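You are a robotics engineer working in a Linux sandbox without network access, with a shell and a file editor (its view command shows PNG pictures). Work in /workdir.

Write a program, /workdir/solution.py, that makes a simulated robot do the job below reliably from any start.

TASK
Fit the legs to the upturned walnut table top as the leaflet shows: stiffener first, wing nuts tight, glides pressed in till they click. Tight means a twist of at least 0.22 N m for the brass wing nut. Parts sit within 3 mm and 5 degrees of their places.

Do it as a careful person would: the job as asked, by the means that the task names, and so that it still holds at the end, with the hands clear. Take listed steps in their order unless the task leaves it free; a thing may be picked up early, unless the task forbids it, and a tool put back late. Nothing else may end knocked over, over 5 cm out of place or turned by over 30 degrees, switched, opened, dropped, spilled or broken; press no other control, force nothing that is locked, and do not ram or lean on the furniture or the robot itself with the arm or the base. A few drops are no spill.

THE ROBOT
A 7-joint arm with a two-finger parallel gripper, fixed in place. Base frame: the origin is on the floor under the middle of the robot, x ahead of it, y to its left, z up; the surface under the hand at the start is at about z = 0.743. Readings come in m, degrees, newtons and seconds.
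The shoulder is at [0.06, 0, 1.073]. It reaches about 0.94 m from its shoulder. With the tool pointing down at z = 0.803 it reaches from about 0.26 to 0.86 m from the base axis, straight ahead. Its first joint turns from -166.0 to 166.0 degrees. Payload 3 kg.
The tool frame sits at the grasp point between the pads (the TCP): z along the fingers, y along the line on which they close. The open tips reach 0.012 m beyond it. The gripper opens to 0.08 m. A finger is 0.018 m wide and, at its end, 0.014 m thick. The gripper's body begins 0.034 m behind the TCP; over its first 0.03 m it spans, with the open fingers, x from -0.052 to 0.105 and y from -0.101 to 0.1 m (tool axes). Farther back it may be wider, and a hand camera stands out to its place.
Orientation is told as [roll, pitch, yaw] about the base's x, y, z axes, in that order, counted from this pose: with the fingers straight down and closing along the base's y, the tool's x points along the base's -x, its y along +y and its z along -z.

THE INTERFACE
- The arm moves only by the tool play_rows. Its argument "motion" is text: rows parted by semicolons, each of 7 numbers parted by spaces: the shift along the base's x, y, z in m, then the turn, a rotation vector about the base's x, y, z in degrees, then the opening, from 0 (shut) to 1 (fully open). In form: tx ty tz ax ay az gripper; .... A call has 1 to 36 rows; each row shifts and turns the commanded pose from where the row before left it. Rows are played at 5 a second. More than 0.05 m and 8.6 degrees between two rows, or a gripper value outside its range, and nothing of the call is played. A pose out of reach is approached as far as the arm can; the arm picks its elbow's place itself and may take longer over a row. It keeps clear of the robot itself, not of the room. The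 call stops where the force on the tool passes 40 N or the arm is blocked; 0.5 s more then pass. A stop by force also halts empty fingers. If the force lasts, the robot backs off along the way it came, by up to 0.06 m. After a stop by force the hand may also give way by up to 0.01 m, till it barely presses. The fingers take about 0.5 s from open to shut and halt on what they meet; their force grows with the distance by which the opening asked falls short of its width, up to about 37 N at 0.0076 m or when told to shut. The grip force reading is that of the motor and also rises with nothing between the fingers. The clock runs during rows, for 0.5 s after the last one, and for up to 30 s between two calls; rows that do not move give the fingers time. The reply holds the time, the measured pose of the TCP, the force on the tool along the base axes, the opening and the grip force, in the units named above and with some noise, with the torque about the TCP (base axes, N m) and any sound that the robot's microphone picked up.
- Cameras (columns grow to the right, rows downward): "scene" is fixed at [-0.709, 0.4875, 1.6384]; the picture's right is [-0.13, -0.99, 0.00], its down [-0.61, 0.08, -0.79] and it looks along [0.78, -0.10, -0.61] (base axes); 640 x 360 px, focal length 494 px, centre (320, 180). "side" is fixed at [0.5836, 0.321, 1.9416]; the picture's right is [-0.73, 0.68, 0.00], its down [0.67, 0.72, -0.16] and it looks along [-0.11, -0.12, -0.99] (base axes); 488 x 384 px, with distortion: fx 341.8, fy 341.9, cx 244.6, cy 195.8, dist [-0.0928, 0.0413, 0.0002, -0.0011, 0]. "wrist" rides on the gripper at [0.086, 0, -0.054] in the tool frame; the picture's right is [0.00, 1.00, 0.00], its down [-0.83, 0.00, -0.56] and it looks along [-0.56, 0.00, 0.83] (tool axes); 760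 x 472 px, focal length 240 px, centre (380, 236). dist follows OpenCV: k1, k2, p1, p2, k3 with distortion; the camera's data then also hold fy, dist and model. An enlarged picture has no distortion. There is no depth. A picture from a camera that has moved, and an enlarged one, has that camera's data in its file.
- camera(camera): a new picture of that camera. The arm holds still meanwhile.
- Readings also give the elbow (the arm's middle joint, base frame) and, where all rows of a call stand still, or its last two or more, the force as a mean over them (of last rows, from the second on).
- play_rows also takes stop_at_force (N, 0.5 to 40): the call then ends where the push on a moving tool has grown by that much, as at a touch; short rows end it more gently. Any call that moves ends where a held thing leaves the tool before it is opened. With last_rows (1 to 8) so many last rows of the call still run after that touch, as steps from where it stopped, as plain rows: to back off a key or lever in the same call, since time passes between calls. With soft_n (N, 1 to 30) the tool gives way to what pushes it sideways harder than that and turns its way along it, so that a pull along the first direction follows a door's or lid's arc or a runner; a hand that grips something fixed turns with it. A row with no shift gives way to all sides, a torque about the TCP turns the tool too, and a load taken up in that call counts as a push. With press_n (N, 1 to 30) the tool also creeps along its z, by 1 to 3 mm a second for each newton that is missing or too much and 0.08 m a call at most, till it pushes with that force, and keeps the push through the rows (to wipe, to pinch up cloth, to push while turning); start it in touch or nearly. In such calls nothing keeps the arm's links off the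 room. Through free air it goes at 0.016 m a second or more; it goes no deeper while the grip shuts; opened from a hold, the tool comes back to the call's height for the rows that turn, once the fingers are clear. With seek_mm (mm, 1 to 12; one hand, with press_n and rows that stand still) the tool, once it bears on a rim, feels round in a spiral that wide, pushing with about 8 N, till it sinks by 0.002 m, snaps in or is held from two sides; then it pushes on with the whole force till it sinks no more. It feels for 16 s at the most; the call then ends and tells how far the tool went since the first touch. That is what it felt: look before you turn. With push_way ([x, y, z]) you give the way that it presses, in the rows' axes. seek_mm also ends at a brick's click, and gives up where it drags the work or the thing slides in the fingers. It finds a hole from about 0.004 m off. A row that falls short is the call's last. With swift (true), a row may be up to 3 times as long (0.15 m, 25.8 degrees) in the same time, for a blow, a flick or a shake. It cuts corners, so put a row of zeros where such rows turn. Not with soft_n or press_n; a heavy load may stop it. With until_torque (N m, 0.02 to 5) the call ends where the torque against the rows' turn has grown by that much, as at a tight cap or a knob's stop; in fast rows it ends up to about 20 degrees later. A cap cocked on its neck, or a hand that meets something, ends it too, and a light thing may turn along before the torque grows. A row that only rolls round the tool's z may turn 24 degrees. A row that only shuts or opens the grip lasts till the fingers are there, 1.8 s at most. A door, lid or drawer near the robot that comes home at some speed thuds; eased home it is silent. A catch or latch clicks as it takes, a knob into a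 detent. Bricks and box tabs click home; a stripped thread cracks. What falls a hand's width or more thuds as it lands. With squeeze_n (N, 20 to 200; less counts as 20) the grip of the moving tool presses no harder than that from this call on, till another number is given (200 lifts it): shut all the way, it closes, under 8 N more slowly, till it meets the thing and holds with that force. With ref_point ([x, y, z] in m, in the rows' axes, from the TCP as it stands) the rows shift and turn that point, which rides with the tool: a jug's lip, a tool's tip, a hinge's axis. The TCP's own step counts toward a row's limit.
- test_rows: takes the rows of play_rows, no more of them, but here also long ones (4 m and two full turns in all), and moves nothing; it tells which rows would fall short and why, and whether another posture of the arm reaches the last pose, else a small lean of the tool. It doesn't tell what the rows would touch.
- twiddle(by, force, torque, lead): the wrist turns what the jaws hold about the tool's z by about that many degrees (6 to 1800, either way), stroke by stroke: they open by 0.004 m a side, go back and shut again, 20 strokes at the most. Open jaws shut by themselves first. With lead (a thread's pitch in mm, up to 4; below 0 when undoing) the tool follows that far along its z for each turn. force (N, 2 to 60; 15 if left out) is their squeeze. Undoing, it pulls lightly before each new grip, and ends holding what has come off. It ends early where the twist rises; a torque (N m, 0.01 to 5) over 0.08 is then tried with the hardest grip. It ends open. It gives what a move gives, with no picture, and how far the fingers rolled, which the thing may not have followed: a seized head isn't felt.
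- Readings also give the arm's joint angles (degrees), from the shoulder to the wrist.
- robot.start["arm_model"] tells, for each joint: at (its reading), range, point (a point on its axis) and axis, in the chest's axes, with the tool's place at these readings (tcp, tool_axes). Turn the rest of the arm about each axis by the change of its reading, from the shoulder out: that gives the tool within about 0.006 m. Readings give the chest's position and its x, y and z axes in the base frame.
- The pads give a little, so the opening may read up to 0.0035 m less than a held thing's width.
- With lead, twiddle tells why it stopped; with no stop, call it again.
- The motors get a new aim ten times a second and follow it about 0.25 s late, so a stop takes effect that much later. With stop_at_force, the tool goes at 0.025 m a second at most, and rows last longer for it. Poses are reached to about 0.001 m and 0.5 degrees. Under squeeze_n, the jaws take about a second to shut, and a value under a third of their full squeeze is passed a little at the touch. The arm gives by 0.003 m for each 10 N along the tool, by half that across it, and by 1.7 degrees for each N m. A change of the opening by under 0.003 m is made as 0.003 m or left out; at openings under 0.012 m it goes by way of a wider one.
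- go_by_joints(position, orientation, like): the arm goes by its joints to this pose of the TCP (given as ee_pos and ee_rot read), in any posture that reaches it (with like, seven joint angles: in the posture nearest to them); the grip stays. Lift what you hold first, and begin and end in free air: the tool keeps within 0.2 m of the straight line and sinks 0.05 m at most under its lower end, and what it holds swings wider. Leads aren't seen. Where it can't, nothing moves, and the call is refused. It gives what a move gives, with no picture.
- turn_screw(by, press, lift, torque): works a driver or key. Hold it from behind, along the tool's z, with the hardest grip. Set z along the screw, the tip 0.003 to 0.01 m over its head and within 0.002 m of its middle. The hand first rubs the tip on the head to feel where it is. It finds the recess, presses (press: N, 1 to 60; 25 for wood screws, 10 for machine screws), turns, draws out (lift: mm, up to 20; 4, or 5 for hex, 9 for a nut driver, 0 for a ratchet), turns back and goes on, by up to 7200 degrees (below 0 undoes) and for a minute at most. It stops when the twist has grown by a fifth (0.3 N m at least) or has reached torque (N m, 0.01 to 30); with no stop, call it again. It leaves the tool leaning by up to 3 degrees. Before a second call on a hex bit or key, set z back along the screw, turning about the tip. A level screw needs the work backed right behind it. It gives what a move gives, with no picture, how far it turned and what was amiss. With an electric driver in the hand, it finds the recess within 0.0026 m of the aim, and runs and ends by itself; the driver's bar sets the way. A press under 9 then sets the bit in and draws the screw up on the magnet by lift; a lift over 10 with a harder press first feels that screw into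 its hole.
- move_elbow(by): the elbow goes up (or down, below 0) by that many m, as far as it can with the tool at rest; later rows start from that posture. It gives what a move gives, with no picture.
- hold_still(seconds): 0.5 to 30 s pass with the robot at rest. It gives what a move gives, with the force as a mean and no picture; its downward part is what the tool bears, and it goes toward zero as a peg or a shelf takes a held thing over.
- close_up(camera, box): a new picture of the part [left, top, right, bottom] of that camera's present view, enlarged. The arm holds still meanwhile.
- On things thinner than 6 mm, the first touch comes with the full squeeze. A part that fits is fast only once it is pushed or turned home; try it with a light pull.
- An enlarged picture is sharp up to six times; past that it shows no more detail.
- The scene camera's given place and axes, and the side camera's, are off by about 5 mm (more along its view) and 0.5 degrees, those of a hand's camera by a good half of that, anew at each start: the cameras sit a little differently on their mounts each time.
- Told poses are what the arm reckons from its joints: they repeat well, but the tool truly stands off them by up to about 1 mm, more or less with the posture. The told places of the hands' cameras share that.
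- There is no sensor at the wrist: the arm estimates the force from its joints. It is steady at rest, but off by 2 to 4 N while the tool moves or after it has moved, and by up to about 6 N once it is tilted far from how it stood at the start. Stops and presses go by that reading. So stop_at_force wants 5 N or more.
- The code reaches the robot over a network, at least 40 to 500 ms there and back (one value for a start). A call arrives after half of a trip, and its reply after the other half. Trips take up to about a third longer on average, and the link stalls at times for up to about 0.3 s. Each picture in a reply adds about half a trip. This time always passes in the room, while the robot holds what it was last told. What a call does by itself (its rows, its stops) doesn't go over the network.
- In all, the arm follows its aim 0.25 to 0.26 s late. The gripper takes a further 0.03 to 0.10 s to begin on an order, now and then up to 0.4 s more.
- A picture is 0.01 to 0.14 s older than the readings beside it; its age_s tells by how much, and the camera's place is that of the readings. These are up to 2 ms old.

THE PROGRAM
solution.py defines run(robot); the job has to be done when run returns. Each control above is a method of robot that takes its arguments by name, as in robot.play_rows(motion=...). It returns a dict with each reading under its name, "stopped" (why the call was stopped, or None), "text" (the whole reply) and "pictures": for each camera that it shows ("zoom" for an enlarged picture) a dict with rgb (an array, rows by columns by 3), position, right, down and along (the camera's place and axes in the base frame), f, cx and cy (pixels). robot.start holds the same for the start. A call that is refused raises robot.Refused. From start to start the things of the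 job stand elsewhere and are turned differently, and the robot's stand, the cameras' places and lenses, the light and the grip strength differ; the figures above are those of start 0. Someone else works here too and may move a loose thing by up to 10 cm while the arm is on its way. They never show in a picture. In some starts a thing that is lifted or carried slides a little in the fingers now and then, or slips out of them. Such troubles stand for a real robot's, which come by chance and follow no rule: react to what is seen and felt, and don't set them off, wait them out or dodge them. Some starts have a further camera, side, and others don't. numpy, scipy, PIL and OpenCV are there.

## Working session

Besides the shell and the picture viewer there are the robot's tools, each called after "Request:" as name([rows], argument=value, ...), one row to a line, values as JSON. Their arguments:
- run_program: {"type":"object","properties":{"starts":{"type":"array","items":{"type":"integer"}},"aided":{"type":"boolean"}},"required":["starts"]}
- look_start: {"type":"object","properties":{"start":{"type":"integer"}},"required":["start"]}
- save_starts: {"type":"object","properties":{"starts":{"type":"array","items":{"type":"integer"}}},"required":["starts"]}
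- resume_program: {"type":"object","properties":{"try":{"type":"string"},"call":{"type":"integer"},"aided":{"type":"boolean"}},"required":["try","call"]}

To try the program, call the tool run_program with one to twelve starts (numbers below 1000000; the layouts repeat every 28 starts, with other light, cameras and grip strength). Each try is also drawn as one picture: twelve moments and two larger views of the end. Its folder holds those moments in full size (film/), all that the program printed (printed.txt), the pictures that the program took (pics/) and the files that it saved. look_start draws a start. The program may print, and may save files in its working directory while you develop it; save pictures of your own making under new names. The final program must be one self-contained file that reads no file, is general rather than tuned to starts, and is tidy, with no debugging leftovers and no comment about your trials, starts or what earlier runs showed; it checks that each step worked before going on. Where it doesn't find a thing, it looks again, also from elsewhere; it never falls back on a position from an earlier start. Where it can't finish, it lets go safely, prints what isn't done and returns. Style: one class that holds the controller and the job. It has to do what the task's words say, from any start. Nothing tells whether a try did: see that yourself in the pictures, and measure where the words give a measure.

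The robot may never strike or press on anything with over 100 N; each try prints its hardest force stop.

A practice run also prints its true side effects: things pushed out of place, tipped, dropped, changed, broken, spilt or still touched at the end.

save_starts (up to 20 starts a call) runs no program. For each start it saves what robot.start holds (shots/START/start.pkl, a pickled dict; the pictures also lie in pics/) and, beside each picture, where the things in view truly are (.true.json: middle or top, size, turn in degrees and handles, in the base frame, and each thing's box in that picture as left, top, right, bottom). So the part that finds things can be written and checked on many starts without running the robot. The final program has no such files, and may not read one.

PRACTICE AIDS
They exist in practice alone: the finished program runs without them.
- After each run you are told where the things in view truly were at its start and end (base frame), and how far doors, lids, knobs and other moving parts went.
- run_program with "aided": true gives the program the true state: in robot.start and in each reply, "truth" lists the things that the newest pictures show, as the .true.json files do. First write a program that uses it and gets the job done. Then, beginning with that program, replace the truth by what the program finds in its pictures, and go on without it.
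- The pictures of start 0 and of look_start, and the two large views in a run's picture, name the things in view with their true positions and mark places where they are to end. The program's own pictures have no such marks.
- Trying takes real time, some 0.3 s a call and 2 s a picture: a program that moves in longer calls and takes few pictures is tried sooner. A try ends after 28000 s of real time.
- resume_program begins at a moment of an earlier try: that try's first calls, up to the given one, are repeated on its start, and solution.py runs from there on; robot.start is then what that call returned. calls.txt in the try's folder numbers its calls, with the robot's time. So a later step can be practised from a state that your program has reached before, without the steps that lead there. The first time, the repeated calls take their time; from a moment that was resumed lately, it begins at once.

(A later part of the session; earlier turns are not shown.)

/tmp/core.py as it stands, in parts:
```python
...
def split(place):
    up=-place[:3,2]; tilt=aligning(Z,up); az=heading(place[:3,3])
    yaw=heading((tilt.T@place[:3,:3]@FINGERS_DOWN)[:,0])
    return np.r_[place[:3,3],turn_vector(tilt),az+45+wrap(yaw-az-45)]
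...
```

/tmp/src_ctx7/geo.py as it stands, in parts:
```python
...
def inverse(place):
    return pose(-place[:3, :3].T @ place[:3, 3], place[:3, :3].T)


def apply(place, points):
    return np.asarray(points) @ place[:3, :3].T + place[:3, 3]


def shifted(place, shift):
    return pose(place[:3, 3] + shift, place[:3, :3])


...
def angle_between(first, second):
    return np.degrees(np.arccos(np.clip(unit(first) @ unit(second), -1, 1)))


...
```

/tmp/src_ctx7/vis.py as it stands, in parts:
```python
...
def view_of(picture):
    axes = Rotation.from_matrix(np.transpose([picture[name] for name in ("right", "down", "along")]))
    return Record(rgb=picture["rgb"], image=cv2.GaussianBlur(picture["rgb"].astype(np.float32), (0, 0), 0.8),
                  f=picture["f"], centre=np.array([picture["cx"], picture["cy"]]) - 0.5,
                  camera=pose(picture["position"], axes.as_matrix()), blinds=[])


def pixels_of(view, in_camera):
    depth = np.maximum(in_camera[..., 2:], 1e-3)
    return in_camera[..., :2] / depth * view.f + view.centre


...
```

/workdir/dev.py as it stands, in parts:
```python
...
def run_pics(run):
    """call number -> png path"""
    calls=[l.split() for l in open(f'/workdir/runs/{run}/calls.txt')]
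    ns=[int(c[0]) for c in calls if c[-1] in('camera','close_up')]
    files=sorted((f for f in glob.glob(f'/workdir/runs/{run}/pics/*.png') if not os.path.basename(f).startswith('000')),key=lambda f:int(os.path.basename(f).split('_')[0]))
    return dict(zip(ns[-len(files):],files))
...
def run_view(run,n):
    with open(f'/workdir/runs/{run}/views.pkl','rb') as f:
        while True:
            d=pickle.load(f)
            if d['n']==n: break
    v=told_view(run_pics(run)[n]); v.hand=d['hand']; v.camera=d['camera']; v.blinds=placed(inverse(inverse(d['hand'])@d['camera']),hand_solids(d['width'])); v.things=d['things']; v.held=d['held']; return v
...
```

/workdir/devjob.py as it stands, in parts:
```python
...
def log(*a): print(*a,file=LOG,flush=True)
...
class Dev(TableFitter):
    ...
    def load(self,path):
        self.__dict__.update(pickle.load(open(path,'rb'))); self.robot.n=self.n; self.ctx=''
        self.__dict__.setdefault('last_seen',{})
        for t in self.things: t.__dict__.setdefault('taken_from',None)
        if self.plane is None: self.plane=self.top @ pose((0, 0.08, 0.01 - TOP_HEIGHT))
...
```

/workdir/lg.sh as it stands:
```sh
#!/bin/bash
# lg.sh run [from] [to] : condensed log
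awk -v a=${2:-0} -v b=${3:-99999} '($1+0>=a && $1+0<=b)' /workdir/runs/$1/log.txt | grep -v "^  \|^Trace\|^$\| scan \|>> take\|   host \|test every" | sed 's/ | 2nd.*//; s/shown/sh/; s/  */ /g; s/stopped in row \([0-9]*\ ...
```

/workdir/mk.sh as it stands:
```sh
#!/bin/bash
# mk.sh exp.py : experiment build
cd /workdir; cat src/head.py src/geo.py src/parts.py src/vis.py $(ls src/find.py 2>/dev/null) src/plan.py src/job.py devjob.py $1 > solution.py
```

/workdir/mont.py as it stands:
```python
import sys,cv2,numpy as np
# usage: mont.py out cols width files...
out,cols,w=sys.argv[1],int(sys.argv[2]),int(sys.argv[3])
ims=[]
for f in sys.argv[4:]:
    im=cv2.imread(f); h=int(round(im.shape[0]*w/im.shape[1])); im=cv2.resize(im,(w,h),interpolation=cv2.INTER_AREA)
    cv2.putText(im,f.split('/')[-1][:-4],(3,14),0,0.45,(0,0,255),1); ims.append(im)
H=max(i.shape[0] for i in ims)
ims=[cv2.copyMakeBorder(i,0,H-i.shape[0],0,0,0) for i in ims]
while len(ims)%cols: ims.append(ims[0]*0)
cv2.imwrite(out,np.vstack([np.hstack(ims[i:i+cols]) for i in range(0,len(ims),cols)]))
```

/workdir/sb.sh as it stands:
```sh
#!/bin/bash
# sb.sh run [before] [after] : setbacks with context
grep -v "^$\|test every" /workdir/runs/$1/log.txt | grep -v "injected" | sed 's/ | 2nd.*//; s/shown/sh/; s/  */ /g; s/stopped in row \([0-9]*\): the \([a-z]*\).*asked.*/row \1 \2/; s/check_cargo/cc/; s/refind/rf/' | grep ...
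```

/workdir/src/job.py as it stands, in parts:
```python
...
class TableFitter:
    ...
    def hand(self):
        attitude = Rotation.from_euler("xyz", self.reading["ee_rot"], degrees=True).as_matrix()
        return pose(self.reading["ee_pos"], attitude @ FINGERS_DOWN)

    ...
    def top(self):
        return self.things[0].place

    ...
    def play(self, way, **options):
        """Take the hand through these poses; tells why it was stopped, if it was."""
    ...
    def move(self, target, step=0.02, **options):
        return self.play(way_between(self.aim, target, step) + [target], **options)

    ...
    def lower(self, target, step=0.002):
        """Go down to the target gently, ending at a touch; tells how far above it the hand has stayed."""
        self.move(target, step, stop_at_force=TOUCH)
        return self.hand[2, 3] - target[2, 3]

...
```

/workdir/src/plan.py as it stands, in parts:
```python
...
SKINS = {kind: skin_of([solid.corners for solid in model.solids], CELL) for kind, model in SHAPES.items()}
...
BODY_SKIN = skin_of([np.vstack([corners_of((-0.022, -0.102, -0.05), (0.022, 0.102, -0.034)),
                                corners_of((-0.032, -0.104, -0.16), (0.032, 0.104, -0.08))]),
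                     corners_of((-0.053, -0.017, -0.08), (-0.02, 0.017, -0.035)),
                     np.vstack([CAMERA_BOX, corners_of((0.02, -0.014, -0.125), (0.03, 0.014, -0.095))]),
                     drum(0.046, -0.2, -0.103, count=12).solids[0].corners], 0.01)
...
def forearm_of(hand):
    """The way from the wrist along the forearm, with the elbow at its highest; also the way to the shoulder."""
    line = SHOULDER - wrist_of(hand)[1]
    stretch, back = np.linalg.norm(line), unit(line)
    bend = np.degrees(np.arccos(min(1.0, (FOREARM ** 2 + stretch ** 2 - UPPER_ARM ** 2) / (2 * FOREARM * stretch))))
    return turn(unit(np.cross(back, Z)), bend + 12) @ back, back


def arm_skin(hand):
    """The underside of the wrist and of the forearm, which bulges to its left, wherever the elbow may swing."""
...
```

Request:
run_program(starts=[4,5,6,7])

```text
start 4: the program ran to its end; ended at 1254 s after 666 calls; force stops 0; side effects: none; picture: runs/051_start4/film.png
truly, at the start (base frame, m): steel stiffener middle [0.814, 0.203, 0.747], turned 51.0 degrees; steel leg frame middle [0.337, 0.638, 0.8], turned -43.0 degrees; steel leg frame middle [0.674, 0.217, 0.8], turned -44.0 degrees; wide washer middle [0.197, 0.595, 0.767], turned -45.0 degrees; wide washer middle [0.239, 0.638, 0.767], turned -45.0 degrees; wide washer middle [0.282, 0.68, 0.767], turned -45.0 degrees; wide washer middle [0.324, 0.723, 0.767], turned -45.0 degrees; brass wing nut middle [0.768, 0.011, 0.75], turned -131.0 degrees; white glide middle [0.316, 0.358, 0.75], turned -57.0 degrees; brass wing nut middle [0.848, 0.147, 0.75], turned -105.0 degrees; white glide middle [0.122, 0.569, 0.75], turned -58.0 degrees; brass wing nut middle [0.9, 0.107,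 0.75], turned -87.0 degrees; white glide middle [0.456, 0.79, 0.75], turned -152.0 degrees; brass wing nut middle [0.664, 0.025, 0.75], turned -61.0 degrees; white glide middle [0.143, 0.754, 0.75], turned -28.0 degrees; fittings holder middle [0.241, 0.679, 0.753], turned -45.0 degrees
truly, at the end (base frame, m): steel stiffener middle [0.508, 0.411, 0.764], turned 135.0 degrees; steel leg frame middle [0.408, 0.512, 0.831], turned -45.0 degrees; steel leg frame middle [0.611, 0.308, 0.831], turned -45.0 degrees; wide washer middle [0.583, 0.278, 0.776], turned -165.0 degrees; wide washer middle [0.378, 0.484, 0.776], turned -15.0 degrees; wide washer middle [0.435, 0.54, 0.776], turned 75.0 degrees; wide washer middle [0.639, 0.335, 0.776], turned 0.0 degrees; brass wing nut middle [0.583, 0.279, 0.787], turned -130.0 degrees; white glide middle [0.319, 0.423, 0.892], turned 18.0 degrees; brass wing nut middle [0.435, 0.541, 0.787], turned -105.0 degrees; white glide middle [0.7, 0.397, 0.892], turned -103.0 degrees; brass wing nut middle [0.639, 0.335, 0.787], turned -38.0 degrees; white glide middle [0.497, 0.602, 0.892], turned 118.0 degrees; brass wing nut middle [0.378, 0.484, 0.787], turned -115.0 degrees; white glide middle [0.522, 0.219, 0.892], turned -80.0 degrees; walnut table top middle [0.509, 0.41, 0.766], turned -45.0 degrees
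Setback: injected
Setback: injected
The legs are fitted.
calls 666 setbacks 2 1061s

start 5: the program ran to its end; ended at 1735 s after 896 calls; force stops 0; side effects: none; picture: runs/051_start5/film.png
truly, at the start (base frame, m): steel stiffener middle [0.585, -0.062, 0.747], turned -48.0 degrees; steel leg frame middle [0.332, 0.562, 0.8], turned -48.0 degrees; steel leg frame middle [0.684, 0.103, 0.8], turned -44.0 degrees; wide washer middle [0.16, 0.511, 0.767], turned -44.0 degrees; wide washer middle [0.201, 0.555, 0.767], turned -44.0 degrees; wide washer middle [0.243, 0.598, 0.767], turned -44.0 degrees; wide washer middle [0.284, 0.642, 0.767], turned -44.0 degrees; brass wing nut middle [0.725, 0.036, 0.75], turned -129.0 degrees; white glide middle [0.184, 0.414, 0.75], turned 150.0 degrees; brass wing nut middle [0.885, 0.105, 0.75], turned 118.0 degrees; white glide middle [0.111, 0.658, 0.75], turned 148.0 degrees; brass wing nut middle [0.749, -0.121, 0.75], turned 72.0 degrees; white glide middle [0.065, 0.495, 0.75], turned -138.0 degrees; brass wing nut middle [0.814, 0.064, 0.75], turned -176.0 degrees; white glide middle [0.283, 0.753, 0.75], turned 38.0 degrees; walnut table top middle [0.474, 0.304, 0.766], turned -45.0 degrees
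truly, at the end (base frame, m): steel stiffener middle [0.473, 0.304, 0.764], turned -45.0 degrees; steel leg frame middle [0.37, 0.406, 0.831], turned -45.0 degrees; steel leg frame middle [0.575, 0.201, 0.831], turned -45.0 degrees; wide washer middle [0.549, 0.173, 0.776], turned -13.0 degrees; wide washer middle [0.343, 0.379, 0.776], turned -14.0 degrees; wide washer middle [0.4, 0.435, 0.776], turned 77.0 degrees; wide washer middle [0.605, 0.229, 0.776], turned 1.0 degrees; brass wing nut middle [0.343, 0.378, 0.787], turned -136.0 degrees; white glide middle [0.459, 0.496, 0.892], turned 165.0 degrees; brass wing nut middle [0.605, 0.23, 0.787], turned -127.0 degrees; white glide middle [0.282, 0.317, 0.892], turned 145.0 degrees; brass wing nut middle [0.548, 0.173, 0.787], turned 51.0 degrees; white glide middle [0.486, 0.112, 0.892], turned 22.0 degrees; brass wing nut middle [0.4, 0.435, 0.787], turned -141.0 degrees; white glide middle [0.664, 0.29, 0.892], turned -96.0 degrees; walnut table top middle [0.474, 0.304, 0.766], turned -45.0 degrees
Setback: the seat isn't to be seen under the part
Setback: the part has slipped out of the fingers
Setback: injected
Setback: injected
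Setback: the part isn't in its seat
Setback: a part is no longer where it was
Setback: the part can't be taken as it lies
The legs are fitted.
calls 896 setbacks 7 1455s

start 6: the program ran to its end; ended at 1397 s after 671 calls; force stops 0; side effects: none; picture: runs/051_start6/film.png
truly, at the start (base frame, m): steel stiffener middle [0.364, 0.218, 0.747], turned -45.0 degrees; steel leg frame middle [0.21, 0.576, 0.8], turned -42.0 degrees; steel leg frame middle [0.629, 0.22, 0.8], turned -46.0 degrees; wide washer middle [0.126, 0.599, 0.767], turned -45.0 degrees; wide washer middle [0.169, 0.642, 0.767], turned -45.0 degrees; wide washer middle [0.211, 0.684, 0.767], turned -45.0 degrees; wide washer middle [0.254, 0.726, 0.767], turned -45.0 degrees; brass wing nut middle [0.638, 0.07, 0.75], turned 82.0 degrees; white glide middle [0.122, 0.78, 0.75], turned 24.0 degrees; brass wing nut middle [0.696, 0.0, 0.75], turned -103.0 degrees; white glide middle [0.036, 0.719, 0.75], turned 155.0 degrees; brass wing nut middle [0.777, 0.357, 0.75], turned -103.0 degrees; white glide middle [0.35, 0.726, 0.75], turned -137.0 degrees; brass wing nut middle [0.763, 0.255, 0.75], turned -136.0 degrees; white glide middle [0.29, 0.799, 0.75], turned -36.0 degrees; fittings holder middle [0.17, 0.683, 0.753], turned -45.0 degrees
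truly, at the end (base frame, m): steel stiffener middle [0.438, 0.408, 0.764], turned -45.0 degrees; steel leg frame middle [0.335, 0.509, 0.831], turned -45.0 degrees; steel leg frame middle [0.54, 0.305, 0.831], turned -45.0 degrees; wide washer middle [0.513, 0.277, 0.776], turned -16.0 degrees; wide washer middle [0.307, 0.481, 0.776], turned -15.0 degrees; wide washer middle [0.364, 0.538, 0.776], turned -15.0 degrees; wide washer middle [0.57, 0.334, 0.776], turned -15.0 degrees; brass wing nut middle [0.474, 0.438, 0.779], turned -45.0 degrees; white glide middle [0.122, 0.78, 0.75], turned 24.0 degrees; brass wing nut middle [0.513, 0.277, 0.787], turned -121.0 degrees; white glide middle [0.036, 0.719, 0.75], turned 155.0 degrees; brass wing nut middle [0.308, 0.482, 0.787], turned -12.0 degrees; white glide middle [0.35, 0.726, 0.75], turned -137.0 degrees; brass wing nut middle [0.364, 0.538, 0.787], turned -55.0 degrees; white glide middle [0.29, 0.799, 0.75], turned -36.0 degrees; walnut table top middle [0.439, 0.408, 0.766], turned -45.0 degrees
Setback: the held part can't be made out
Setback: injected
Setback: a nut had to be pushed
Setback: a nut had to be pushed
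Setback: a nut had to be pushed
Setback: a nut had to be pushed
Setback: a nut had to be pushed
Setback: a nut had to be pushed
Setback: a nut had to be pushed
Setback: a nut had to be pushed
Setback: a nut had to be pushed
Setback: a nut had to be pushed
Setback: a nut had to be pushed
Setback: a nut had to be pushed
Setback: a nut had to be pushed
Setback: a nut had to be pushed
Setback: a nut had to be pushed
", line 1941, in recover
    if self.setbacks>self.limit: raise SystemError('too many setbacks')
                                 ^^^^^^^^^^^^^^^^^^^^^^^^^^^^^^^^^^^^^^
SystemError: too many setbacks

calls 671 setbacks 17 1106s

start 7: the program ran to its end; ended at 1368 s after 690 calls; force stops 9, the hardest at 58 N; side effects: none; picture: runs/051_start7/film.png
truly, at the start (base frame, m): steel stiffener middle [0.723, 0.308, 0.747], turned -43.0 degrees; steel leg frame middle [0.185, 0.61, 0.8], turned -43.0 degrees; steel leg frame middle [0.572, 0.188, 0.8], turned -46.0 degrees; wide washer middle [0.071, 0.602, 0.767], turned -45.0 degrees; wide washer middle [0.114, 0.644, 0.767], turned -45.0 degrees; wide washer middle [0.157, 0.686, 0.767], turned -45.0 degrees; wide washer middle [0.199, 0.728, 0.767], turned -45.0 degrees; brass wing nut middle [0.641, 0.037, 0.75], turned -99.0 degrees; white glide middle [-0.017, 0.756, 0.75], turned -102.0 degrees; brass wing nut middle [0.367, 0.156, 0.75], turned 102.0 degrees; white glide middle [0.002, 0.563, 0.75], turned 12.0 degrees; brass wing nut middle [0.614, -0.048, 0.75], turned -164.0 degrees; white glide middle [0.053, 0.494, 0.75], turned -51.0 degrees; brass wing nut middle [0.657, 0.168, 0.75], turned -138.0 degrees; white glide middle [0.225, 0.838, 0.75], turned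 -16.0 degrees; fittings holder middle [0.116, 0.685, 0.753], turned -45.0 degrees
truly, at the end (base frame, m): steel stiffener middle [0.364, 0.392, 0.764], turned 131.0 degrees; steel leg frame middle [0.267, 0.5, 0.831], turned -49.0 degrees; steel leg frame middle [0.458, 0.283, 0.831], turned -49.0 degrees; wide washer middle [0.429, 0.256, 0.776], turned -19.0 degrees; wide washer middle [0.237, 0.474, 0.776], turned -19.0 degrees; wide washer middle [0.298, 0.527, 0.776], turned 86.0 degrees; wide washer middle [0.489, 0.309, 0.776], turned -19.0 degrees; brass wing nut middle [0.429, 0.257, 0.787], turned -126.0 degrees; white glide middle [-0.017, 0.756, 0.75], turned -102.0 degrees; brass wing nut middle [0.237, 0.474, 0.787], turned 123.0 degrees; white glide middle [0.002, 0.563, 0.75], turned 12.0 degrees; brass wing nut middle [0.489, 0.309, 0.787], turned -154.0 degrees; white glide middle [0.053, 0.494, 0.75], turned -51.0 degrees; brass wing nut middle [0.297, 0.527, 0.787], turned -67.0 degrees; white glide middle [0.225, 0.838, 0.75], turned -16.0 degrees; walnut table top middle [0.363, 0.392, 0.766], turned -49.0 degrees
Setback: the seat isn't to be seen under the part
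Setback: the seat isn't to be seen under the part
Setback: the seat isn't to be seen under the part
Setback: the seat isn't to be seen under the part
Setback: injected
Setback: the nut is no longer in its seat
Setback: the hand can't get at the nut
Setback: the hand can't get at the nut
Setback: the hand can't get at the nut
Setback: the hand can't get at the nut
Setback: the hand can't get at the nut
Setback: the hand can't get at the nut
Setback: the hand can't get at the nut
Setback: the hand can't get at the nut
Setback: the hand can't get at the nut
Setback: the hand can't get at the nut
Setback: the hand can't get at the nut
", line 1941, in recover
    if self.setbacks>self.limit: raise SystemError('too many setbacks')
                                 ^^^^^^^^^^^^^^^^^^^^^^^^^^^^^^^^^^^^^^
SystemError: too many setbacks

calls 690 setbacks 17 1125s
```

```bash
cd /workdir; ./sb.sh 051_start7 3 0 | head -75
```

```text
67 shut pos [752. 280.2 758.8] F [-1.4 0.07 0.56] Tz -0.09 w 0.0138 
68 >> insert stiffener t=86
72 cc stiffener OK slip [-0. 0.04 0. 0. 0. -0.14] sup 0.86 sh 0.20 ovl 0.95
72 SETBACK in line_up the seat isn't to be seen under the part
--
104 shut pos [441.2 484.5 789.7] F [-0.36 -0.1 1.17] Tz -0.02 w 0.0138 
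105 >> insert stiffener t=130
109 cc stiffener OK slip [ 0. -0.06 0. -0. 0. 0.17] sup 0.93 sh 0.23 ovl 0.95
109 SETBACK in line_up the seat isn't to be seen under the part
--
141 shut pos [427.7 499.1 789.4] F [-1.1 0.32 1.49] Tz -0.06 w 0.0138 
142 >> insert stiffener t=170
146 cc stiffener OK slip [-0. -0.01 0. -0. -0. 0.05] sup 0.90 sh 0.25 ovl 0.95
146 SETBACK in line_up the seat isn't to be seen under the part
--
178 shut pos [455.9 469.8 789.5] F [-0.34 0.6 1.52] Tz -0.04 w 0.0139 
179 >> insert stiffener t=209
183 cc stiffener OK slip [-0. -0.04 0. 0. 0. 0.12] sup 0.85 sh 0.21 ovl 0.94
183 SETBACK in line_up the seat isn't to be seen under the part
--
404 rf nut OK [ 178.6 -178.7 -30.7] yaw 148 tilt 0.6 sup 0.87 sh 1.00 ovl 0.96
411 shut pos [367.5 156.2 755.8] F [-1.2 -1.32 0.98] Tz -0.14 w 0.0148 
412 >> insert nut t=501
414 INJECT nut [-145.8 -39.9 132.8] yaw -135 tilt 0.4
--
618 STOP pos [497.2 336.4 814.5] F [-6.2 6.6 -6.1] Tz -0.12 w 0.0526 
620 rf nut NO [157.8 22.2 8.3] yaw -179 tilt 89.6 sup 0.34 sh 0.72 ovl 0.15
620 forget nut [145.1 40.4 7.6] yaw 90 tilt 0.5
620 SETBACK in tighten the nut is no longer in its seat
--
630 check_top top OK [ 10.1 -16.4 0. ] yaw -4 tilt 0.0 sup 0.82 sh 0.85 ovl 0.75
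630 TOP shifted [ -4.43 -18.73 0. -0. 0. -3.81]
630 >> survey t=1067
630 SETBACK the hand can't get at the nut
630 >> recover t=1068
636 check_top top OK [0.1 0.2 0. ] yaw 0 tilt 0.0 sup 0.88 sh 0.95 ovl 0.76
636 >> survey t=1073
636 SETBACK the hand can't get at the nut
636 >> recover t=1073
642 check_top top OK [ 0. 0.2 -0. ] yaw 0 tilt 0.0 sup 0.89 sh 0.95 ovl 0.76
642 >> survey t=1079
642 SETBACK the hand can't get at the nut
642 >> recover t=1080
648 check_top top OK [0.2 0.3 0. ] yaw 0 tilt 0.0 sup 0.87 sh 0.95 ovl 0.76
648 >> survey t=1085
648 SETBACK the hand can't get at the nut
648 >> recover t=1085
654 check_top top OK [0.2 0.2 0. ] yaw 0 tilt 0.0 sup 0.87 sh 0.95 ovl 0.76
654 >> survey t=1090
654 SETBACK the hand can't get at the nut
654 >> recover t=1090
660 check_top top OK [0.2 0.2 0. ] yaw 0 tilt 0.0 sup 0.86 sh 0.95 ovl 0.76
660 >> survey t=1096
660 SETBACK the hand can't get at the nut
660 >> recover t=1096
666 check_top top OK [0.1 0.1 0. ] yaw 0 tilt 0.0 sup 0.88 sh 0.95 ovl 0.76
666 >> survey t=1101
666 SETBACK the hand can't get at the nut
666 >> recover t=1102
672 check_top top OK [-0. 0.2 -0. ] yaw 0 tilt 0.0 sup 0.87 sh 0.95 ovl 0.76
672 >> survey t=1107
672 SETBACK the hand can't get at the nut
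672 >> recover t=1107
678 check_top top OK [-0.1 0.3 -0. ] yaw 0 tilt 0.0 sup 0.86 sh 0.95 ovl 0.76
678 >> survey t=1113
678 SETBACK the hand can't get at the nut
678 >> recover t=1113
684 check_top top OK [0.2 0.3 0. ] yaw 0 tilt 0.0 sup 0.87 sh 0.95 ovl 0.76
684 >> survey t=1118
684 SETBACK the hand can't get at the nut
684 >> recover t=1119
690 check_top top OK [0.1 0.1 0. ] yaw 0 tilt 0.0 sup 0.86 sh 0.95 ovl 0.76
690 >> survey t=1125
690 SETBACK the hand can't get at the nut
--
```

```bash
cd /workdir; ./sb.sh 051_start6 3 0 | head -42
```

```text
306 shut pos [762.7 255.1 754.4] F [-0.49 1.03 0.09] Tz 0.05 w 0.015 
307 >> insert nut t=442
310 cc nut NO slip [ 0.25 0.16 -0.2 -0.15 0.04 0.47] sup 0.49 sh 1.00 ovl 0.72
310 SETBACK in line_up the held part can't be made out
--
377 rf nut OK [381.6 -98.9 -30.8] yaw 127 tilt 0.2 sup 0.88 sh 1.00 ovl 0.97
384 shut pos [638.5 69.9 753.9] F [-0.88 -0.27 -0.18] Tz 0.15 w 0.015 
385 >> insert nut t=590
387 INJECT nut [171.3 -46.7 86.4] yaw 135 tilt 0.2
--
436 STOP pos [514. 277.9 793.9] F [0.3 0.6 0.5] Tz 0.16 w 0.0141 row 4 torque
445 stroke lean 0 lag 23 room 54 T [0.09 0.16 0.35 0.32 0.38 0.34 0.29 0.35 0.44 0.46] w 0.0147
448 rf nut OK [144.6 -40.8 6.2] yaw 104 tilt 0.6 sup 0.97 sh 0.63 ovl 0.88
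448 MOVE nut [184.4 -38.5 12.3] yaw 95 tilt 120.1 STAGE lean 45 cost 10.4 w 0.038 [0. 0. 0.01]
--
465 >> set_down t=779
468 cc nut NO slip [-0.04 0.14 -0.46 -0.3 -0.15 0.47] sup 0.42 sh 0.87 ovl 0.89
473 rf nut OK [ 0.3 -50.2 8.4] yaw -179 tilt 90.4 sup 0.82 sh 1.00 ovl 0.96
473 PUSH nut [ 0.3 -50.2 8.4] yaw -179 tilt 90.4 open 0.0 by [ -0.08 3.98 -15. ]
473 >> push nut t=797
478 forget nut [ 0.3 -50.2 8.4] yaw -179 tilt 90.4
478 SETBACK in push a nut had to be pushed
--
482 scan nut OK [ -3.9 -50.9 8.3] yaw -180 tilt 89.7 sup 0.94 sh 1.00 ovl 0.96
485 check_top top OK [ 0. -0.4 0. ] yaw 0 tilt 0.0 sup 0.97 sh 0.95 ovl 0.70
485 >> survey t=813
485 PUSH nut [ -3.9 -50.9 8.3] yaw -180 tilt 89.7 open 0.0 by [ -0.04 3.99 -15. ]
485 >> push nut t=813
490 forget nut [ -3.9 -50.9 8.3] yaw -180 tilt 89.7
490 SETBACK in push a nut had to be pushed
--
494 scan nut OK [ -0.3 -51.9 8.1] yaw -178 tilt 89.6 sup 0.94 sh 1.00 ovl 0.96
497 check_top top OK [-0.2 -0.9 0. ] yaw -0 tilt 0.0 sup 0.94 sh 0.94 ovl 0.70
497 >> survey t=827
497 PUSH nut [ -0.3 -51.9 8.1] yaw -178 tilt 89.6 open 0.0 by [ -0.12 3.98 -15. ]
497 >> push nut t=827
502 forget nut [ -0.3 -51.9 8.1] yaw -178 tilt 89.6
502 SETBACK in push a nut had to be pushed
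--
506 scan nut OK [ -3.6 -54.3 8.3] yaw -179 tilt 90.5 sup 0.90 sh 1.00 ovl 0.97
509 check_top top OK [-0.2 0.2 -0. ] yaw 0 tilt 0.0 sup 0.97 sh 0.95 ovl 0.70
509 >> survey t=847
```

```bash
cd /workdir; W=160 ./lg.sh 051_start7 555 630 | grep -v "^$" | cut -c1-160 | head -60; grep "   host " runs/051_start7/log.txt | head -6 | cut -c1-120; ls runs/051_start7/dbg | sed -n '20,34p' | tr '\n' ' '
```

```text
557 rf nut OK [144.2 -38.7 7.4] yaw 102 tilt 0.8 sup 0.93 sh 0.68 ovl 0.88
557 MOVE nut [ 497.9 -147.3 -30.7] yaw 61 tilt 0.2 seat lean 0 cost 1.6 w 0.016 [0. 0. 0.01]
563 rf nut OK [ 498.3 -147.5 -30.6] yaw 61 tilt 0.2 sup 0.87 sh 1.00 ovl 0.96
573 shut pos [614.9 -47.2 754.2] F [-0.74 -0.35 1.09] Tz -0.14 w 0.0149 
574 >> insert nut t=901
577 cc nut OK slip [ 0.33 -0.17 -0.82 0.57 -0.37 0.65] sup 0.99 sh 1.00 ovl 0.92
577 TOP shifted [0.09 1.41 0. 0. 0. 0. ]
579 STOP pos [497.9 336.6 798.6] F [-0.7 -0.2 0.6] Tz -0.15 w 0.0142 row 8 force
580 cc nut NO slip [ 0.44 0.04 0.17 -0.14 -0. -0.07] sup 0.46 sh 0.65 ovl 0.73
580 misfit 0.2 up 8.3
584 rf nut OK [144.6 39.9 13.9] yaw -74 tilt 0.5 sup 0.95 sh 0.73 ovl 0.88
584 misfit 0.4 up 8.0
584 >> tighten nut t=918
590 STOP pos [530.2 317. 799.8] F [-2.1 0.1 0.4] Tz -0.17 w 0.0797 row 5 force
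593 rf nut OK [145.1 40.4 7.6] yaw 90 tilt 0.5 sup 0.90 sh 0.60 ovl 0.89
597 STOP pos [496.7 338.7 809.8] F [-2.74 1.1 0.2 ] Tz -0.19 w 0.0517 stopped in row 6: the arm was blocked (hand on something outside); the commanded pose is n
599 STOP pos [497.2 338.3 805.4] F [-0.6 -0.2 0.3] Tz -0.04 w 0.0 stopped in row 2: the force on the tool passed its limit at 40 N (the readings are from af 
600 STOP pos [496.9 338.5 805.1] F [-7.8 0.7 26.1] Tz -0.09 w 0.0005 
601 STOP pos [497. 339.4 805.4] F [-6. -1.1 8.1] Tz -0.14 w 0.0 stopped in row 2: the force on the tool passed its limit at 48 N (the readings are from af 
602 STOP pos [496.5 339.9 805.2] F [-9. 2.6 27.3] Tz -0.03 w 0.0008 
603 STOP pos [496.3 340.2 805.4] F [-3.4 -0.8 5. ] Tz -0.1 w 0.0 stopped in row 2: the force on the tool passed its limit at 54 N (the readings are from af 
604 STOP pos [496.2 340.8 805.3] F [-10.9 1. 28.6] Tz -0.06 w 0.0008 
605 STOP pos [496.3 340.7 805.6] F [-6. -1.4 7.1] Tz -0.13 w 0.0 stopped in row 2: the force on the tool passed its limit at 53 N (the readings are from af 
606 STOP pos [496.2 341.1 805.3] F [-9. 5.1 30.3] Tz 0.07 w 0.0006 
607 STOP pos [496.1 341. 805.6] F [-8.1 0.3 10.6] Tz -0.05 w 0.0 stopped in row 2: the force on the tool passed its limit at 56 N (the readings are from af 
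608 STOP pos [496.4 341.4 805.4] F [-10.6 5.5 32.4] Tz 0.01 w 0.0 
609 STOP pos [496.3 341.6 805.4] F [-2.7 4.9 8.4] Tz -0.16 w 0.0 stopped in row 2: the force on the tool passed its limit at 58 N (the readings are from af 
610 STOP pos [496.9 342.1 805.7] F [-12.7 6.4 32.6] Tz 0.09 w 0.0002 
611 STOP pos [497.2 342.7 805.6] F [-8.7 1.2 11. ] Tz -0.23 w 0.0 stopped in row 2: the force on the tool passed its limit at 53 N (the readings are from af 
612 STOP pos [497.5 342.9 805.3] F [-7.2 7.9 32.3] Tz 0.26 w 0.0005 
613 STOP pos [498.1 343.8 805.6] F [-5.3 1.6 9.2] Tz -0.16 w 0.0 stopped in row 2: the force on the tool passed its limit at 51 N (the readings are from af 
614 STOP pos [498.3 343.9 805.4] F [-5.1 11.1 31.7] Tz 0.1 w 0.0005 
615 STOP pos [497.7 344.7 805.3] F [-9.9 2.5 12.7] Tz -0.23 w 0.0 stopped in row 2: the force on the tool passed its limit at 50 N (the readings are from af 
616 STOP pos [498.2 345.1 805.2] F [-5.2 15.9 29.8] Tz 0.2 w 0.0002 
617 stroke lean -32 lag 25 room 45 T [-0.19 -0.04 -0.09 -0.14 -0.03 -0.1 -0.06 -0.13 0.07 -0.05 0.01 -0.16 0.09 -0.23 0.26 -0.16 0.1 -0.23 0.2 ] w 0.0002
618 STOP pos [497.2 336.4 814.5] F [-6.2 6.6 -6.1] Tz -0.12 w 0.0526 
620 rf nut NO [157.8 22.2 8.3] yaw -179 tilt 89.6 sup 0.34 sh 0.72 ovl 0.15
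620 forget nut [145.1 40.4 7.6] yaw 90 tilt 0.5
620 SETBACK in tighten the nut is no longer in its seat
620 >> recover t=1035
627 unwind [109.4 43. -63.5 132.1 15.8 23.7 71.7] [ 61.4 2. -8.4 115.9 0.5 62.1 -0.3]
630 check_top top OK [ 10.1 -16.4 0. ] yaw -4 tilt 0.0 sup 0.82 sh 0.85 ovl 0.75
630 TOP shifted [ -4.43 -18.73 0. -0. 0. -3.81]
630 >> survey t=1067
630 SETBACK the hand can't get at the nut
630 >> recover t=1068
222   host top [ 0.26  0.24  0.04  0.    0.   -0.01] sup 1.00
254   host top [ 0.22  0.12  0.03 -0.   -0.   -0.01] sup 0.61
284   host top [ 0.17  0.48  0.12 -0.    0.    0.01] sup 0.95
313   host top [ 0.35 -0.38  0.06 -0.   -0.    0.01] sup 0.79
337   host top [ 0.52  0.29  0.   -0.   -0.   -0.01] sup 0.92
367   host top [ 0.35 -0.07  0.04 -0.   -0.   -0.01] sup 0.84
0051_scan_nut_ok.jpg 0060_refind_stiffener_ok.jpg 0072_check_cargo_stiffener_ok.jpg 0076_check_cargo_stiffener_ok.jpg 0085_refind_stiffener_ok.jpg 0091_check_top_top_ok.jpg 0097_refind_stiffener_ok.jpg 0109_check_cargo_stiffener_ok.jpg 0113_check_cargo_stiffener_ok.jpg 0122_refind_stiffener_ok.jpg 0128_check_top_top_ok.jpg 0134_refind_stiffener_ok.jpg 0146_check_cargo_stiffener_ok.jpg 0150_check_cargo_stiffener_ok.jpg 0159_refind_stiffener_ok.jpg 
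```

```bash
cd /workdir; cat /tmp/jo.py; python3 /tmp/jo.py 051_start7 555 | head -24 | cut -c1-170; python3 - <<'EOF'
import json,glob
exec(open('/workdir/dev.py').read())
P=run_pics('051_start7'); print([ (n,P[n].split('/')[-1]) for n in P if 590<n<632 or 68<n<74])
EOF
ls runs/051_start7/film
```

```text
exec(open('/workdir/dev.py').read())
import sys
f=open(f'/workdir/runs/{sys.argv[1]}/joints.pkl','rb'); R=[]
try:
    while True: R.append(pickle.load(f))
except EOFError: pass
last=None
for n,h,j,e,s in R:
    if len(sys.argv)>2 and n<int(sys.argv[2]): continue
    j=np.array(j)
    if last is not None and np.abs(j-last).max()<12: continue
    last=j; fo,back=forearm_of(h); el=np.array(e)-SHOULDER; up=unit(Z-back*back[2]); sw=np.degrees(np.arctan2(el@np.cross(back,up),el@up))
    print(n,(h[:3,3]*1e3).round(),'lean %.0f flex %.0f swivel %.0f'%(angle_between(h[:3,2],-Z),angle_between(back,-h[:3,2])-angle_between(back,fo),sw),j.round(),(s or '')[:30])
555 [441. 281. 818.] lean 0 flex 22 swivel -1 [  33.   17.    3.  142.   -3.   21. -166.] 
559 [615. -48. 890.] lean 1 flex 38 swivel 9 [ 21.  19. -26. 126.  14.  38. -40.] 
562 [615. -48. 794.] lean 1 flex 27 swivel 12 [ 15.  31. -19. 124.  22.  28. -46.] 
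576 [498. 335. 825.] lean 1 flex 29 swivel 2 [ 41.  24.  -4. 127.   4.  28. -50.] 
586 [499. 300. 825.] lean 0 flex 28 swivel -4 [  25.   22.    9.  131.   -8.   27. -170.] 
596 [499. 337. 820.] lean 32 flex -18 swivel 17 [ 73.  33. -35. 141. -13. -18.  42.] 
604 [496. 341. 805.] lean 32 flex -11 swivel 25 [ 85.  38. -40. 139.   3. -12.  49.] the arm has fallen short
610 [497. 342. 806.] lean 32 flex 1 swivel 34 [ 96.  44. -48. 135.  14.   2.  60.] the arm has fallen short
616 [498. 345. 805.] lean 32 flex 16 swivel 41 [102.  49. -53. 130.  19.  16.  73.] the arm has fallen short
626 [ 398.  447. 1078.] lean 0 flex 63 swivel 8 [127.   7. -76. 115.   8.  63.  -5.] 
629 [ 311.  353. 1040.] lean 0 flex 56 swivel -2 [ 60. -18.  -5. 142.  -2.  55.  11.] 
[(71, '089_zoom.png'), (72, '090_zoom.png'), (593, '651_zoom.png'), (620, '679_zoom.png'), (623, '682_wrist.png'), (624, '683_zoom.png'), (630, '689_wrist.png')]
00_0s.png
01_37s.png
02_88s.png
03_139s.png
04_220s.png
05_307s.png
06_481s.png
07_669s.png
08_827s.png
09_982s.png
10_1227s.png
11_1368s.png
```

```bash
cd /workdir; cat > /tmp/t.py <<'EOF'
exec(open('/workdir/dev.py').read())
f=open('/workdir/runs/051_start7/joints.pkl','rb'); R={}
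try:
    while True: r=pickle.load(f); R[r[0]]=r
except EOFError: pass
v=run_view('051_start7',593); th=v.things; top=th[0].place
from scipy.spatial import cKDTree
for n in (596,597,599,616):
    h=R[n][1]; print(n,'tcp',(apply(inverse(top),h[:3,3])*1e3).round(1),'x',(top[:3,:3].T@h[:3,0]).round(2),'y',(top[:3,:3].T@h[:3,1]).round(2),R[n][4])
    for t in th:
        P=apply(t.place,SKINS[t.kind]); L=apply(inverse(h),P)
        for name,S in (('body',BODY_SKIN),('arm',apply(inverse(h),arm_skin(h)))):
            d,i=cKDTree(S).query(L); k=d.argmin()
            if d[k]<0.03: print('   ',name,t.kind,'%.1f'%(d[k]*1e3),'tool',(L[k]*1e3).round(),'top',(apply(inverse(top),P[k])*1e3).round())
EOF
python3 /tmp/t.py; grep -n "^597" runs/051_start7/log.txt | cut -c1-300; sed -n '/^def hand_solids/,/^$/p;/^def finger_solids/,/^$/p' src/parts.py
```

```text
596 tcp [144.9  41.3  49. ] x [-0.37 -0.76 -0.53] y [-0.9   0.44  0.  ] None
597 tcp [142.1  41.1  39.3] x [-0.38 -0.76 -0.53] y [-0.9   0.44  0.01] stopped in row 6: the arm was blocked (hand on something outside); the commanded pose is now the measured one
    body top 25.4 tool [109. -15. -21.] top [110. -59.  -1.]
    body frame 22.8 tool [103. -25. -24.] top [120. -59.   5.]
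599 tcp [142.7  41.2  34.9] x [-0.38 -0.76 -0.53] y [-0.9   0.44  0.01] stopped in row 2: the force on the tool passed its limit at 40 N (the readings are from after the stop); the commanded pose is now the measured one
    body top 21.0 tool [107. -15. -25.] top [110. -59.  -1.]
    body frame 18.8 tool [100. -24. -27.] top [120. -59.   5.]
    body nut 27.3 tool [ 13. -13.  -7.] top [148.  22.  34.]
616 tcp [138.6  46.7  34.7] x [-0.82 -0.21 -0.53] y [-0.26  0.97  0.01] the arm has fallen short
    body top 20.8 tool [107. -14. -25.] top [42.  7. -1.]
    body frame 13.5 tool [-35.  64. -36.] top [133. 110.  85.]
    body stiffener 20.0 tool [107. -16. -26.] top [42.  5. -0.]
    body nut 29.3 tool [ 19. -96.  -5.] top [145. -51.  28.]
232:597 STOP pos [496.7 338.7 809.8] F [-2.74  1.1   0.2 ] Tz -0.19 w 0.0517 stopped in row 6: the arm was blocked (hand on something outside); the commanded pose is n 
def finger_solids(width):
    """Both fingers in the tool's axes, a little enlarged but for their gripping faces."""
    pad = corners_of((-0.0098, 0.0, -0.0085), (0.0098, 0.0155, 0.013))
    shank = np.vstack([corners_of((-0.0105, 0.006, -0.006), (0.0105, 0.017, -0.005)),
                       corners_of((-0.012, 0.012, -0.046), (0.012, 0.036, -0.030))])
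    return [(piece + (0, width / 2, 0)) * (1, side, 1) for piece in (pad, shank) for side in (-1, 1)]

def hand_solids(width):
    """All of the hand that the wrist camera sees."""
    return [*map(solid_of, finger_solids(width)), box((-0.022, -0.102, -0.05), (0.022, 0.102, -0.034))]
```

```bash
cd /workdir; grep -h "blocked" runs/*/log.txt runs/*/printed.txt | cut -c1-170 | sort | uniq | head; cat > /tmp/t.py <<'EOF'
exec(open('/workdir/dev.py').read())
import collections
rows=[]
for p in sorted(glob.glob('/workdir/runs/*/joints.pkl')):
    f=open(p,'rb')
    try:
        while True:
            n,h,j,e,s=pickle.load(f); fo,back=forearm_of(h)
            rows.append((p.split('/')[-2],n,angle_between(back,-h[:3,2])-angle_between(back,fo),j[5],s))
    except EOFError: pass
fl=np.array([r[2] for r in rows]); j6=np.array([r[3] for r in rows])
print(len(rows),[(t,int((fl<t).sum())) for t in (10,0,-5,-10,-15,-18)],j6.min())
for r in rows:
    if r[4] and ('block' in r[4] or 'short' in r[4]) and r[0]!='051_start7': print(r[0],r[1],'%.0f'%r[2],r[3],r[4][:60])
print([(r[0],r[1],round(r[2]),r[3]) for r in rows if r[3]<-8][::3])
EOF
python3 /tmp/t.py; grep -h " stroke " runs/05*/log.txt runs/035*/log.txt | awk '{print $4}' | sort | uniq -c
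```

```text
361 STOP pos [422.2 338.1 853.1] F [-2.3   1.08 -6.08] Tz -0.07 w 0.0374 stopped in row 22: the arm was blocked (forearm on something outside); the commanded pose  
393 STOP pos [418.9 329.7 834.7] F [-1.08  1.41 -3.48] Tz -0.14 w 0.0374 stopped in row 20: the arm was blocked (forearm on something outside); the commanded pose  
597 STOP pos [496.7 338.7 809.8] F [-2.74  1.1   0.2 ] Tz -0.19 w 0.0517 stopped in row 6: the arm was blocked (hand on something outside); the commanded pose is n 
SB stopped in row 20: the arm was blocked (forearm on something outside); the commanded pose is now the measured one
SB stopped in row 22: the arm was blocked (forearm on something outside); the commanded pose is now the measured one
4484 [(10, 251), (0, 92), (-5, 63), (-10, 36), (-15, 21), (-18, 11)] -22.7
[('042_start3', 370, -12, -12.6), ('042_start3', 373, -12, -12.2), ('043_start3', 393, -9, -9.1), ('043_start3', 396, -14, -14.1), ('043_start3', 399, -11, -11.6), ('051_start5', 701, -18, -20.2), ('051_start5', 704, -21, -22.7), ('051_start5', 707, -19, -20.6), ('051_start7', 598, -19, -19.7), ('051_start7', 601, -20, -20.0), ('051_start7', 604, -11, -11.7)]
      7 -12
      1 -22
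      4 -32
     13 0
      6 32
```

```bash
cd /workdir; python3 mont.py /tmp/m.png 2 640 runs/051_start7/pics/089_zoom.png runs/051_start7/pics/090_zoom.png runs/051_start7/dbg/0620* runs/051_start7/dbg/0624*
```

```text
(no output)
```

View /tmp/m.png

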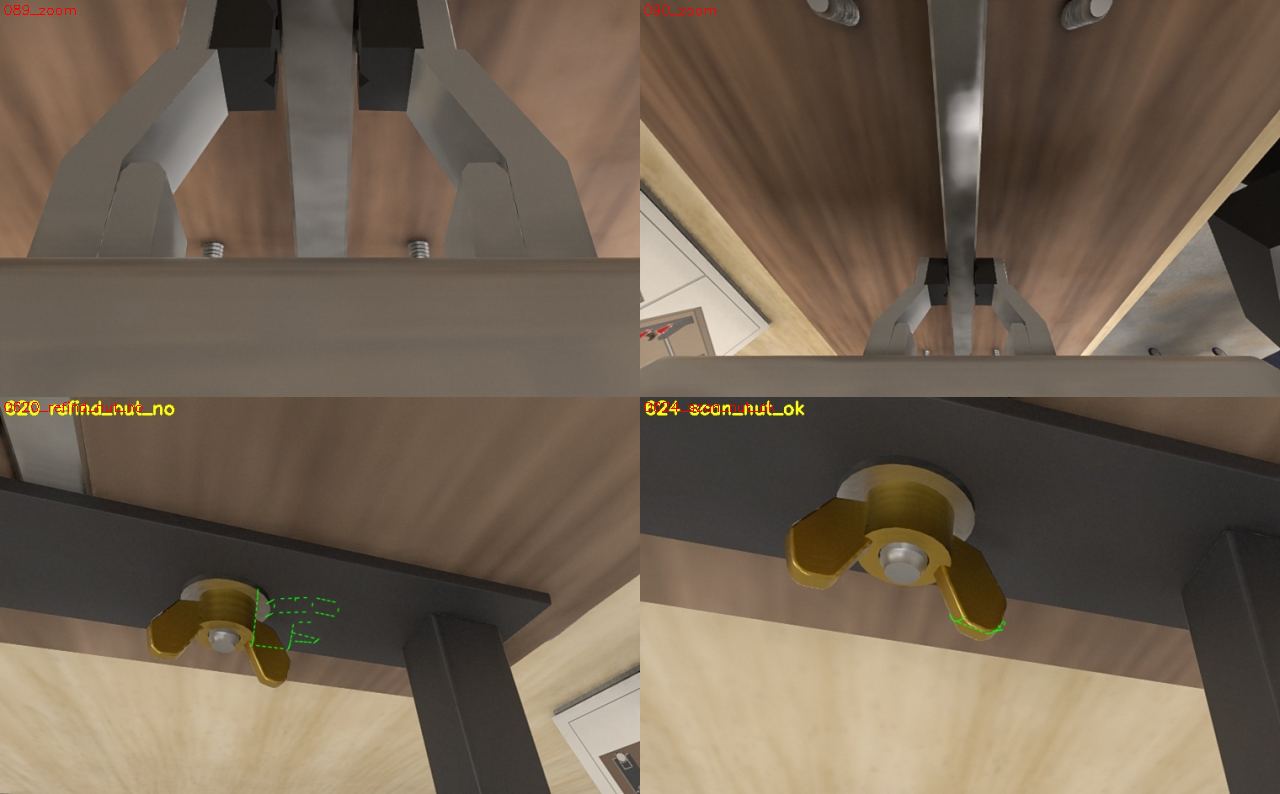

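```bash
cd /workdir; sed -n '594,600p' runs/051_start7/calls.txt | cut -c1-200; cat > /tmp/e12.py <<'EOF'
def run(robot):
    c=Dev(robot); c.load('/workdir/runs/051_start7/st/c0584.pkl'); c.aim=c.hand; c.opening=0.052; c.verbose=True
    log(list(robot.start.keys()), list(robot.start['pictures']))
    def shots():
        for cam in ('scene','side','wrist'):
            try:
                p=c.robot.camera(camera=cam)['pictures'][cam]
                if cam!='wrist':
                    v=view_of(p); s=pixels_of(v,apply(inverse(v.camera),c.hand[:3,3]+0.07*Z)); h=np.array([80,45] if cam=='scene' else [61,48])
                    c.robot.close_up(camera=cam,box=np.r_[s-h,s+h].round().astype(int).tolist())
            except Exception as e: log(cam,e)
    start=c.hand
    for op in (0.052,0.08,0.042):
        c.opening=op; c.move(start); c.play([start]*3); log('OPEN',op)
        r=c.lower(shifted(start,-0.025*Z),0.001); log('left',r,c.reading['joint angles'],c.reading['torque'],c.reading['text'][-300:])
        if op==0.052: shots()
    c.move(start)
EOF
./mk.sh /tmp/e12.py; ls runs/051_start7/st | tail -14 | head -5
```

```text
594 1215.2 s test_rows
595 1223.2 s play_rows
596 1224.3 s play_rows
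597 1226.9 s play_rows
598 1228.4 s play_rows
599 1229.5 s play_rows
600 1230.9 s play_rows
c0528.pkl
c0557.pkl
c0584.pkl
c0630.pkl
c0636.pkl
```

Request:
resume_program(try="051_start7", call=596)

```text
start 7: the program ran to its end; ended at 1255 s after 15 calls; force stops 0; side effects: none; picture: runs/052_start7/film.png
truly, at the start (base frame, m): steel stiffener middle [0.723, 0.308, 0.747], turned -43.0 degrees; steel leg frame middle [0.185, 0.61, 0.8], turned -43.0 degrees; steel leg frame middle [0.572, 0.188, 0.8], turned -46.0 degrees; wide washer middle [0.071, 0.602, 0.767], turned -45.0 degrees; wide washer middle [0.114, 0.644, 0.767], turned -45.0 degrees; wide washer middle [0.157, 0.686, 0.767], turned -45.0 degrees; wide washer middle [0.199, 0.728, 0.767], turned -45.0 degrees; brass wing nut middle [0.641, 0.037, 0.75], turned -99.0 degrees; white glide middle [-0.017, 0.756, 0.75], turned -102.0 degrees; brass wing nut middle [0.367, 0.156, 0.75], turned 102.0 degrees; white glide middle [0.002, 0.563, 0.75], turned 12.0 degrees; brass wing nut middle [0.614, -0.048, 0.75], turned -164.0 degrees; white glide middle [0.053, 0.494, 0.75], turned -51.0 degrees; brass wing nut middle [0.657, 0.168, 0.75], turned -138.0 degrees; white glide middle [0.225, 0.838, 0.75], turned -16.0 degrees; fittings holder middle [0.116, 0.685, 0.753], turned -45.0 degrees
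truly, at the end (base frame, m): steel stiffener middle [0.367, 0.409, 0.764], turned 135.0 degrees; steel leg frame middle [0.263, 0.511, 0.831], turned -45.0 degrees; steel leg frame middle [0.468, 0.307, 0.831], turned -45.0 degrees; wide washer middle [0.442, 0.279, 0.776], turned -15.0 degrees; wide washer middle [0.498, 0.335, 0.776], turned -15.0 degrees; brass wing nut middle [0.441, 0.279, 0.787], turned -123.0 degrees; white glide middle [-0.017, 0.756, 0.75], turned -102.0 degrees; brass wing nut middle [0.236, 0.484, 0.787], turned 127.0 degrees; white glide middle [0.002, 0.563, 0.75], turned 12.0 degrees; brass wing nut middle [0.498, 0.336, 0.787], turned -135.0 degrees; white glide middle [0.053, 0.494, 0.75], turned -51.0 degrees; brass wing nut middle [0.292, 0.54, 0.787], turned -64.0 degrees; white glide middle [0.225, 0.838, 0.75], turned -16.0 degrees; walnut table top middle [0.367, 0.41, 0.766], turned -45.0 degrees; leaflet middle [0.645, 0.582, 0.873], turned -48.0 degrees
```

```bash
cd /workdir; cut -c1-330 runs/052_start7/log.txt; ls runs/052_start7/pics | grep png; python3 mont.py /tmp/m.png 2 640 runs/052_start7/pics/*zoom.png runs/052_start7/pics/*[1-9]_wrist.png
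```

```text
['stopped', 'text', 'clock', 'ee_pos', 'ee_rot', 'force', 'mean force', 'torque', 'gripper_width', 'finger_force', 'joint angles', 'elbow', "joints allow a turn about the tool's z of", 'chest position', 'chest axes', 'pictures', 'arm_model'] []
585  pos [498.6 336.9 819.5] F [-2.11  0.44 -0.11] Tz -0.34 w 0.0517  
586  pos [498.6 336.9 819.5] F [-2.12  0.44 -0.11] Tz -0.35 w 0.0517  
OPEN 0.052
587 STOP pos [499.6 337.  798.2] F [-0.7  0.2  1. ] Tz -0.2 w 0.0517 stopped in row 26: the arm was blocked (hand on something outside); the commanded pose is  
587   lower off [1.  0.1 3.7 0.  0.  0. ] F [-0.7  0.2  1. ]
left 0.0037000000000000366 [71.6, 36.5, -33.3, 139.5, -12.2, -20.7, 42.2] [-0.03, 0.17, -0.2]  to 45 N
chest position: [-0.0003, 0.0, 1.073]
chest axes: [[1.0, 0.0, 0.0002], [0.0, 1.0, 0.0001], [-0.0002, -0.0001, 1.0]]
hardest press of base, trunk or arm so far: 44 N
stops so far: 1
stopped in row 26: the arm was blocked (hand on something outside); the commanded pose is now the measured one
593  pos [498.6 336.9 819.1] F [-0.1  0.6 -0.7] Tz -0.25 w 0.0797  
594  pos [498.5 336.9 818.9] F [-0.13  0.61 -0.62] Tz -0.26 w 0.0797  
OPEN 0.08
595 STOP pos [496.  339.7 809.2] F [-1.8  0.8 -1.3] Tz -0.32 w 0.0797 stopped in row 26: the arm was blocked (hand on something outside); the commanded pose is  
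595   lower off [-2.6   2.8  14.7   0.23 -0.13 -0.09] F [-1.8  0.8 -1.3]
left 0.014700000000000046 [73.1, 34.5, -34.1, 140.6, -10.9, -19.7, 41.1] [0.09, -0.18, -0.32]  to 46 N
chest position: [-0.0002, 0.0, 1.073]
chest axes: [[1.0, 0.0, 0.0001], [0.0, 1.0, 0.0001], [-0.0001, -0.0001, 1.0]]
hardest press of base, trunk or arm so far: 46 N
stops so far: 2
stopped in row 26: the arm was blocked (hand on something outside); the commanded pose is now the measured one
596  pos [498.7 336.4 819.7] F [-1.9  1.6 -1.6] Tz -0.35 w 0.0418  
597  pos [498.7 336.6 819.6] F [-1.9   1.57 -1.68] Tz -0.35 w 0.0418  
OPEN 0.042
598 STOP pos [495.8 339.7 809.3] F [-2.2  0.  -1. ] Tz -0.34 w 0.0418 stopped in row 26: the arm was blocked (hand on something outside); the commanded pose is  
598   lower off [-2.8   2.8  14.8   0.23 -0.13 -0.09] F [-2.2  0.  -1. ]
left 0.014800000000000035 [73.0, 34.5, -33.9, 140.7, -10.3, -19.7, 40.5] [0.12, -0.23, -0.34] mething, up to 45 N
chest position: [-0.0001, 0.0001, 1.073]
chest axes: [[1.0, 0.0, 0.0], [0.0, 1.0, 0.0], [0.0, 0.0, 1.0]]
hardest press of base, trunk or arm so far: 46 N
stops so far: 3
stopped in row 26: the arm was blocked (hand on something outside); the commanded pose is now the measured one
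599  pos [498.  336.8 819.4] F [-1.   0.8 -0.6] Tz -0.39 w 0.0418  
660_scene.png
661_zoom.png
662_side.png
663_zoom.png
664_wrist.png
```

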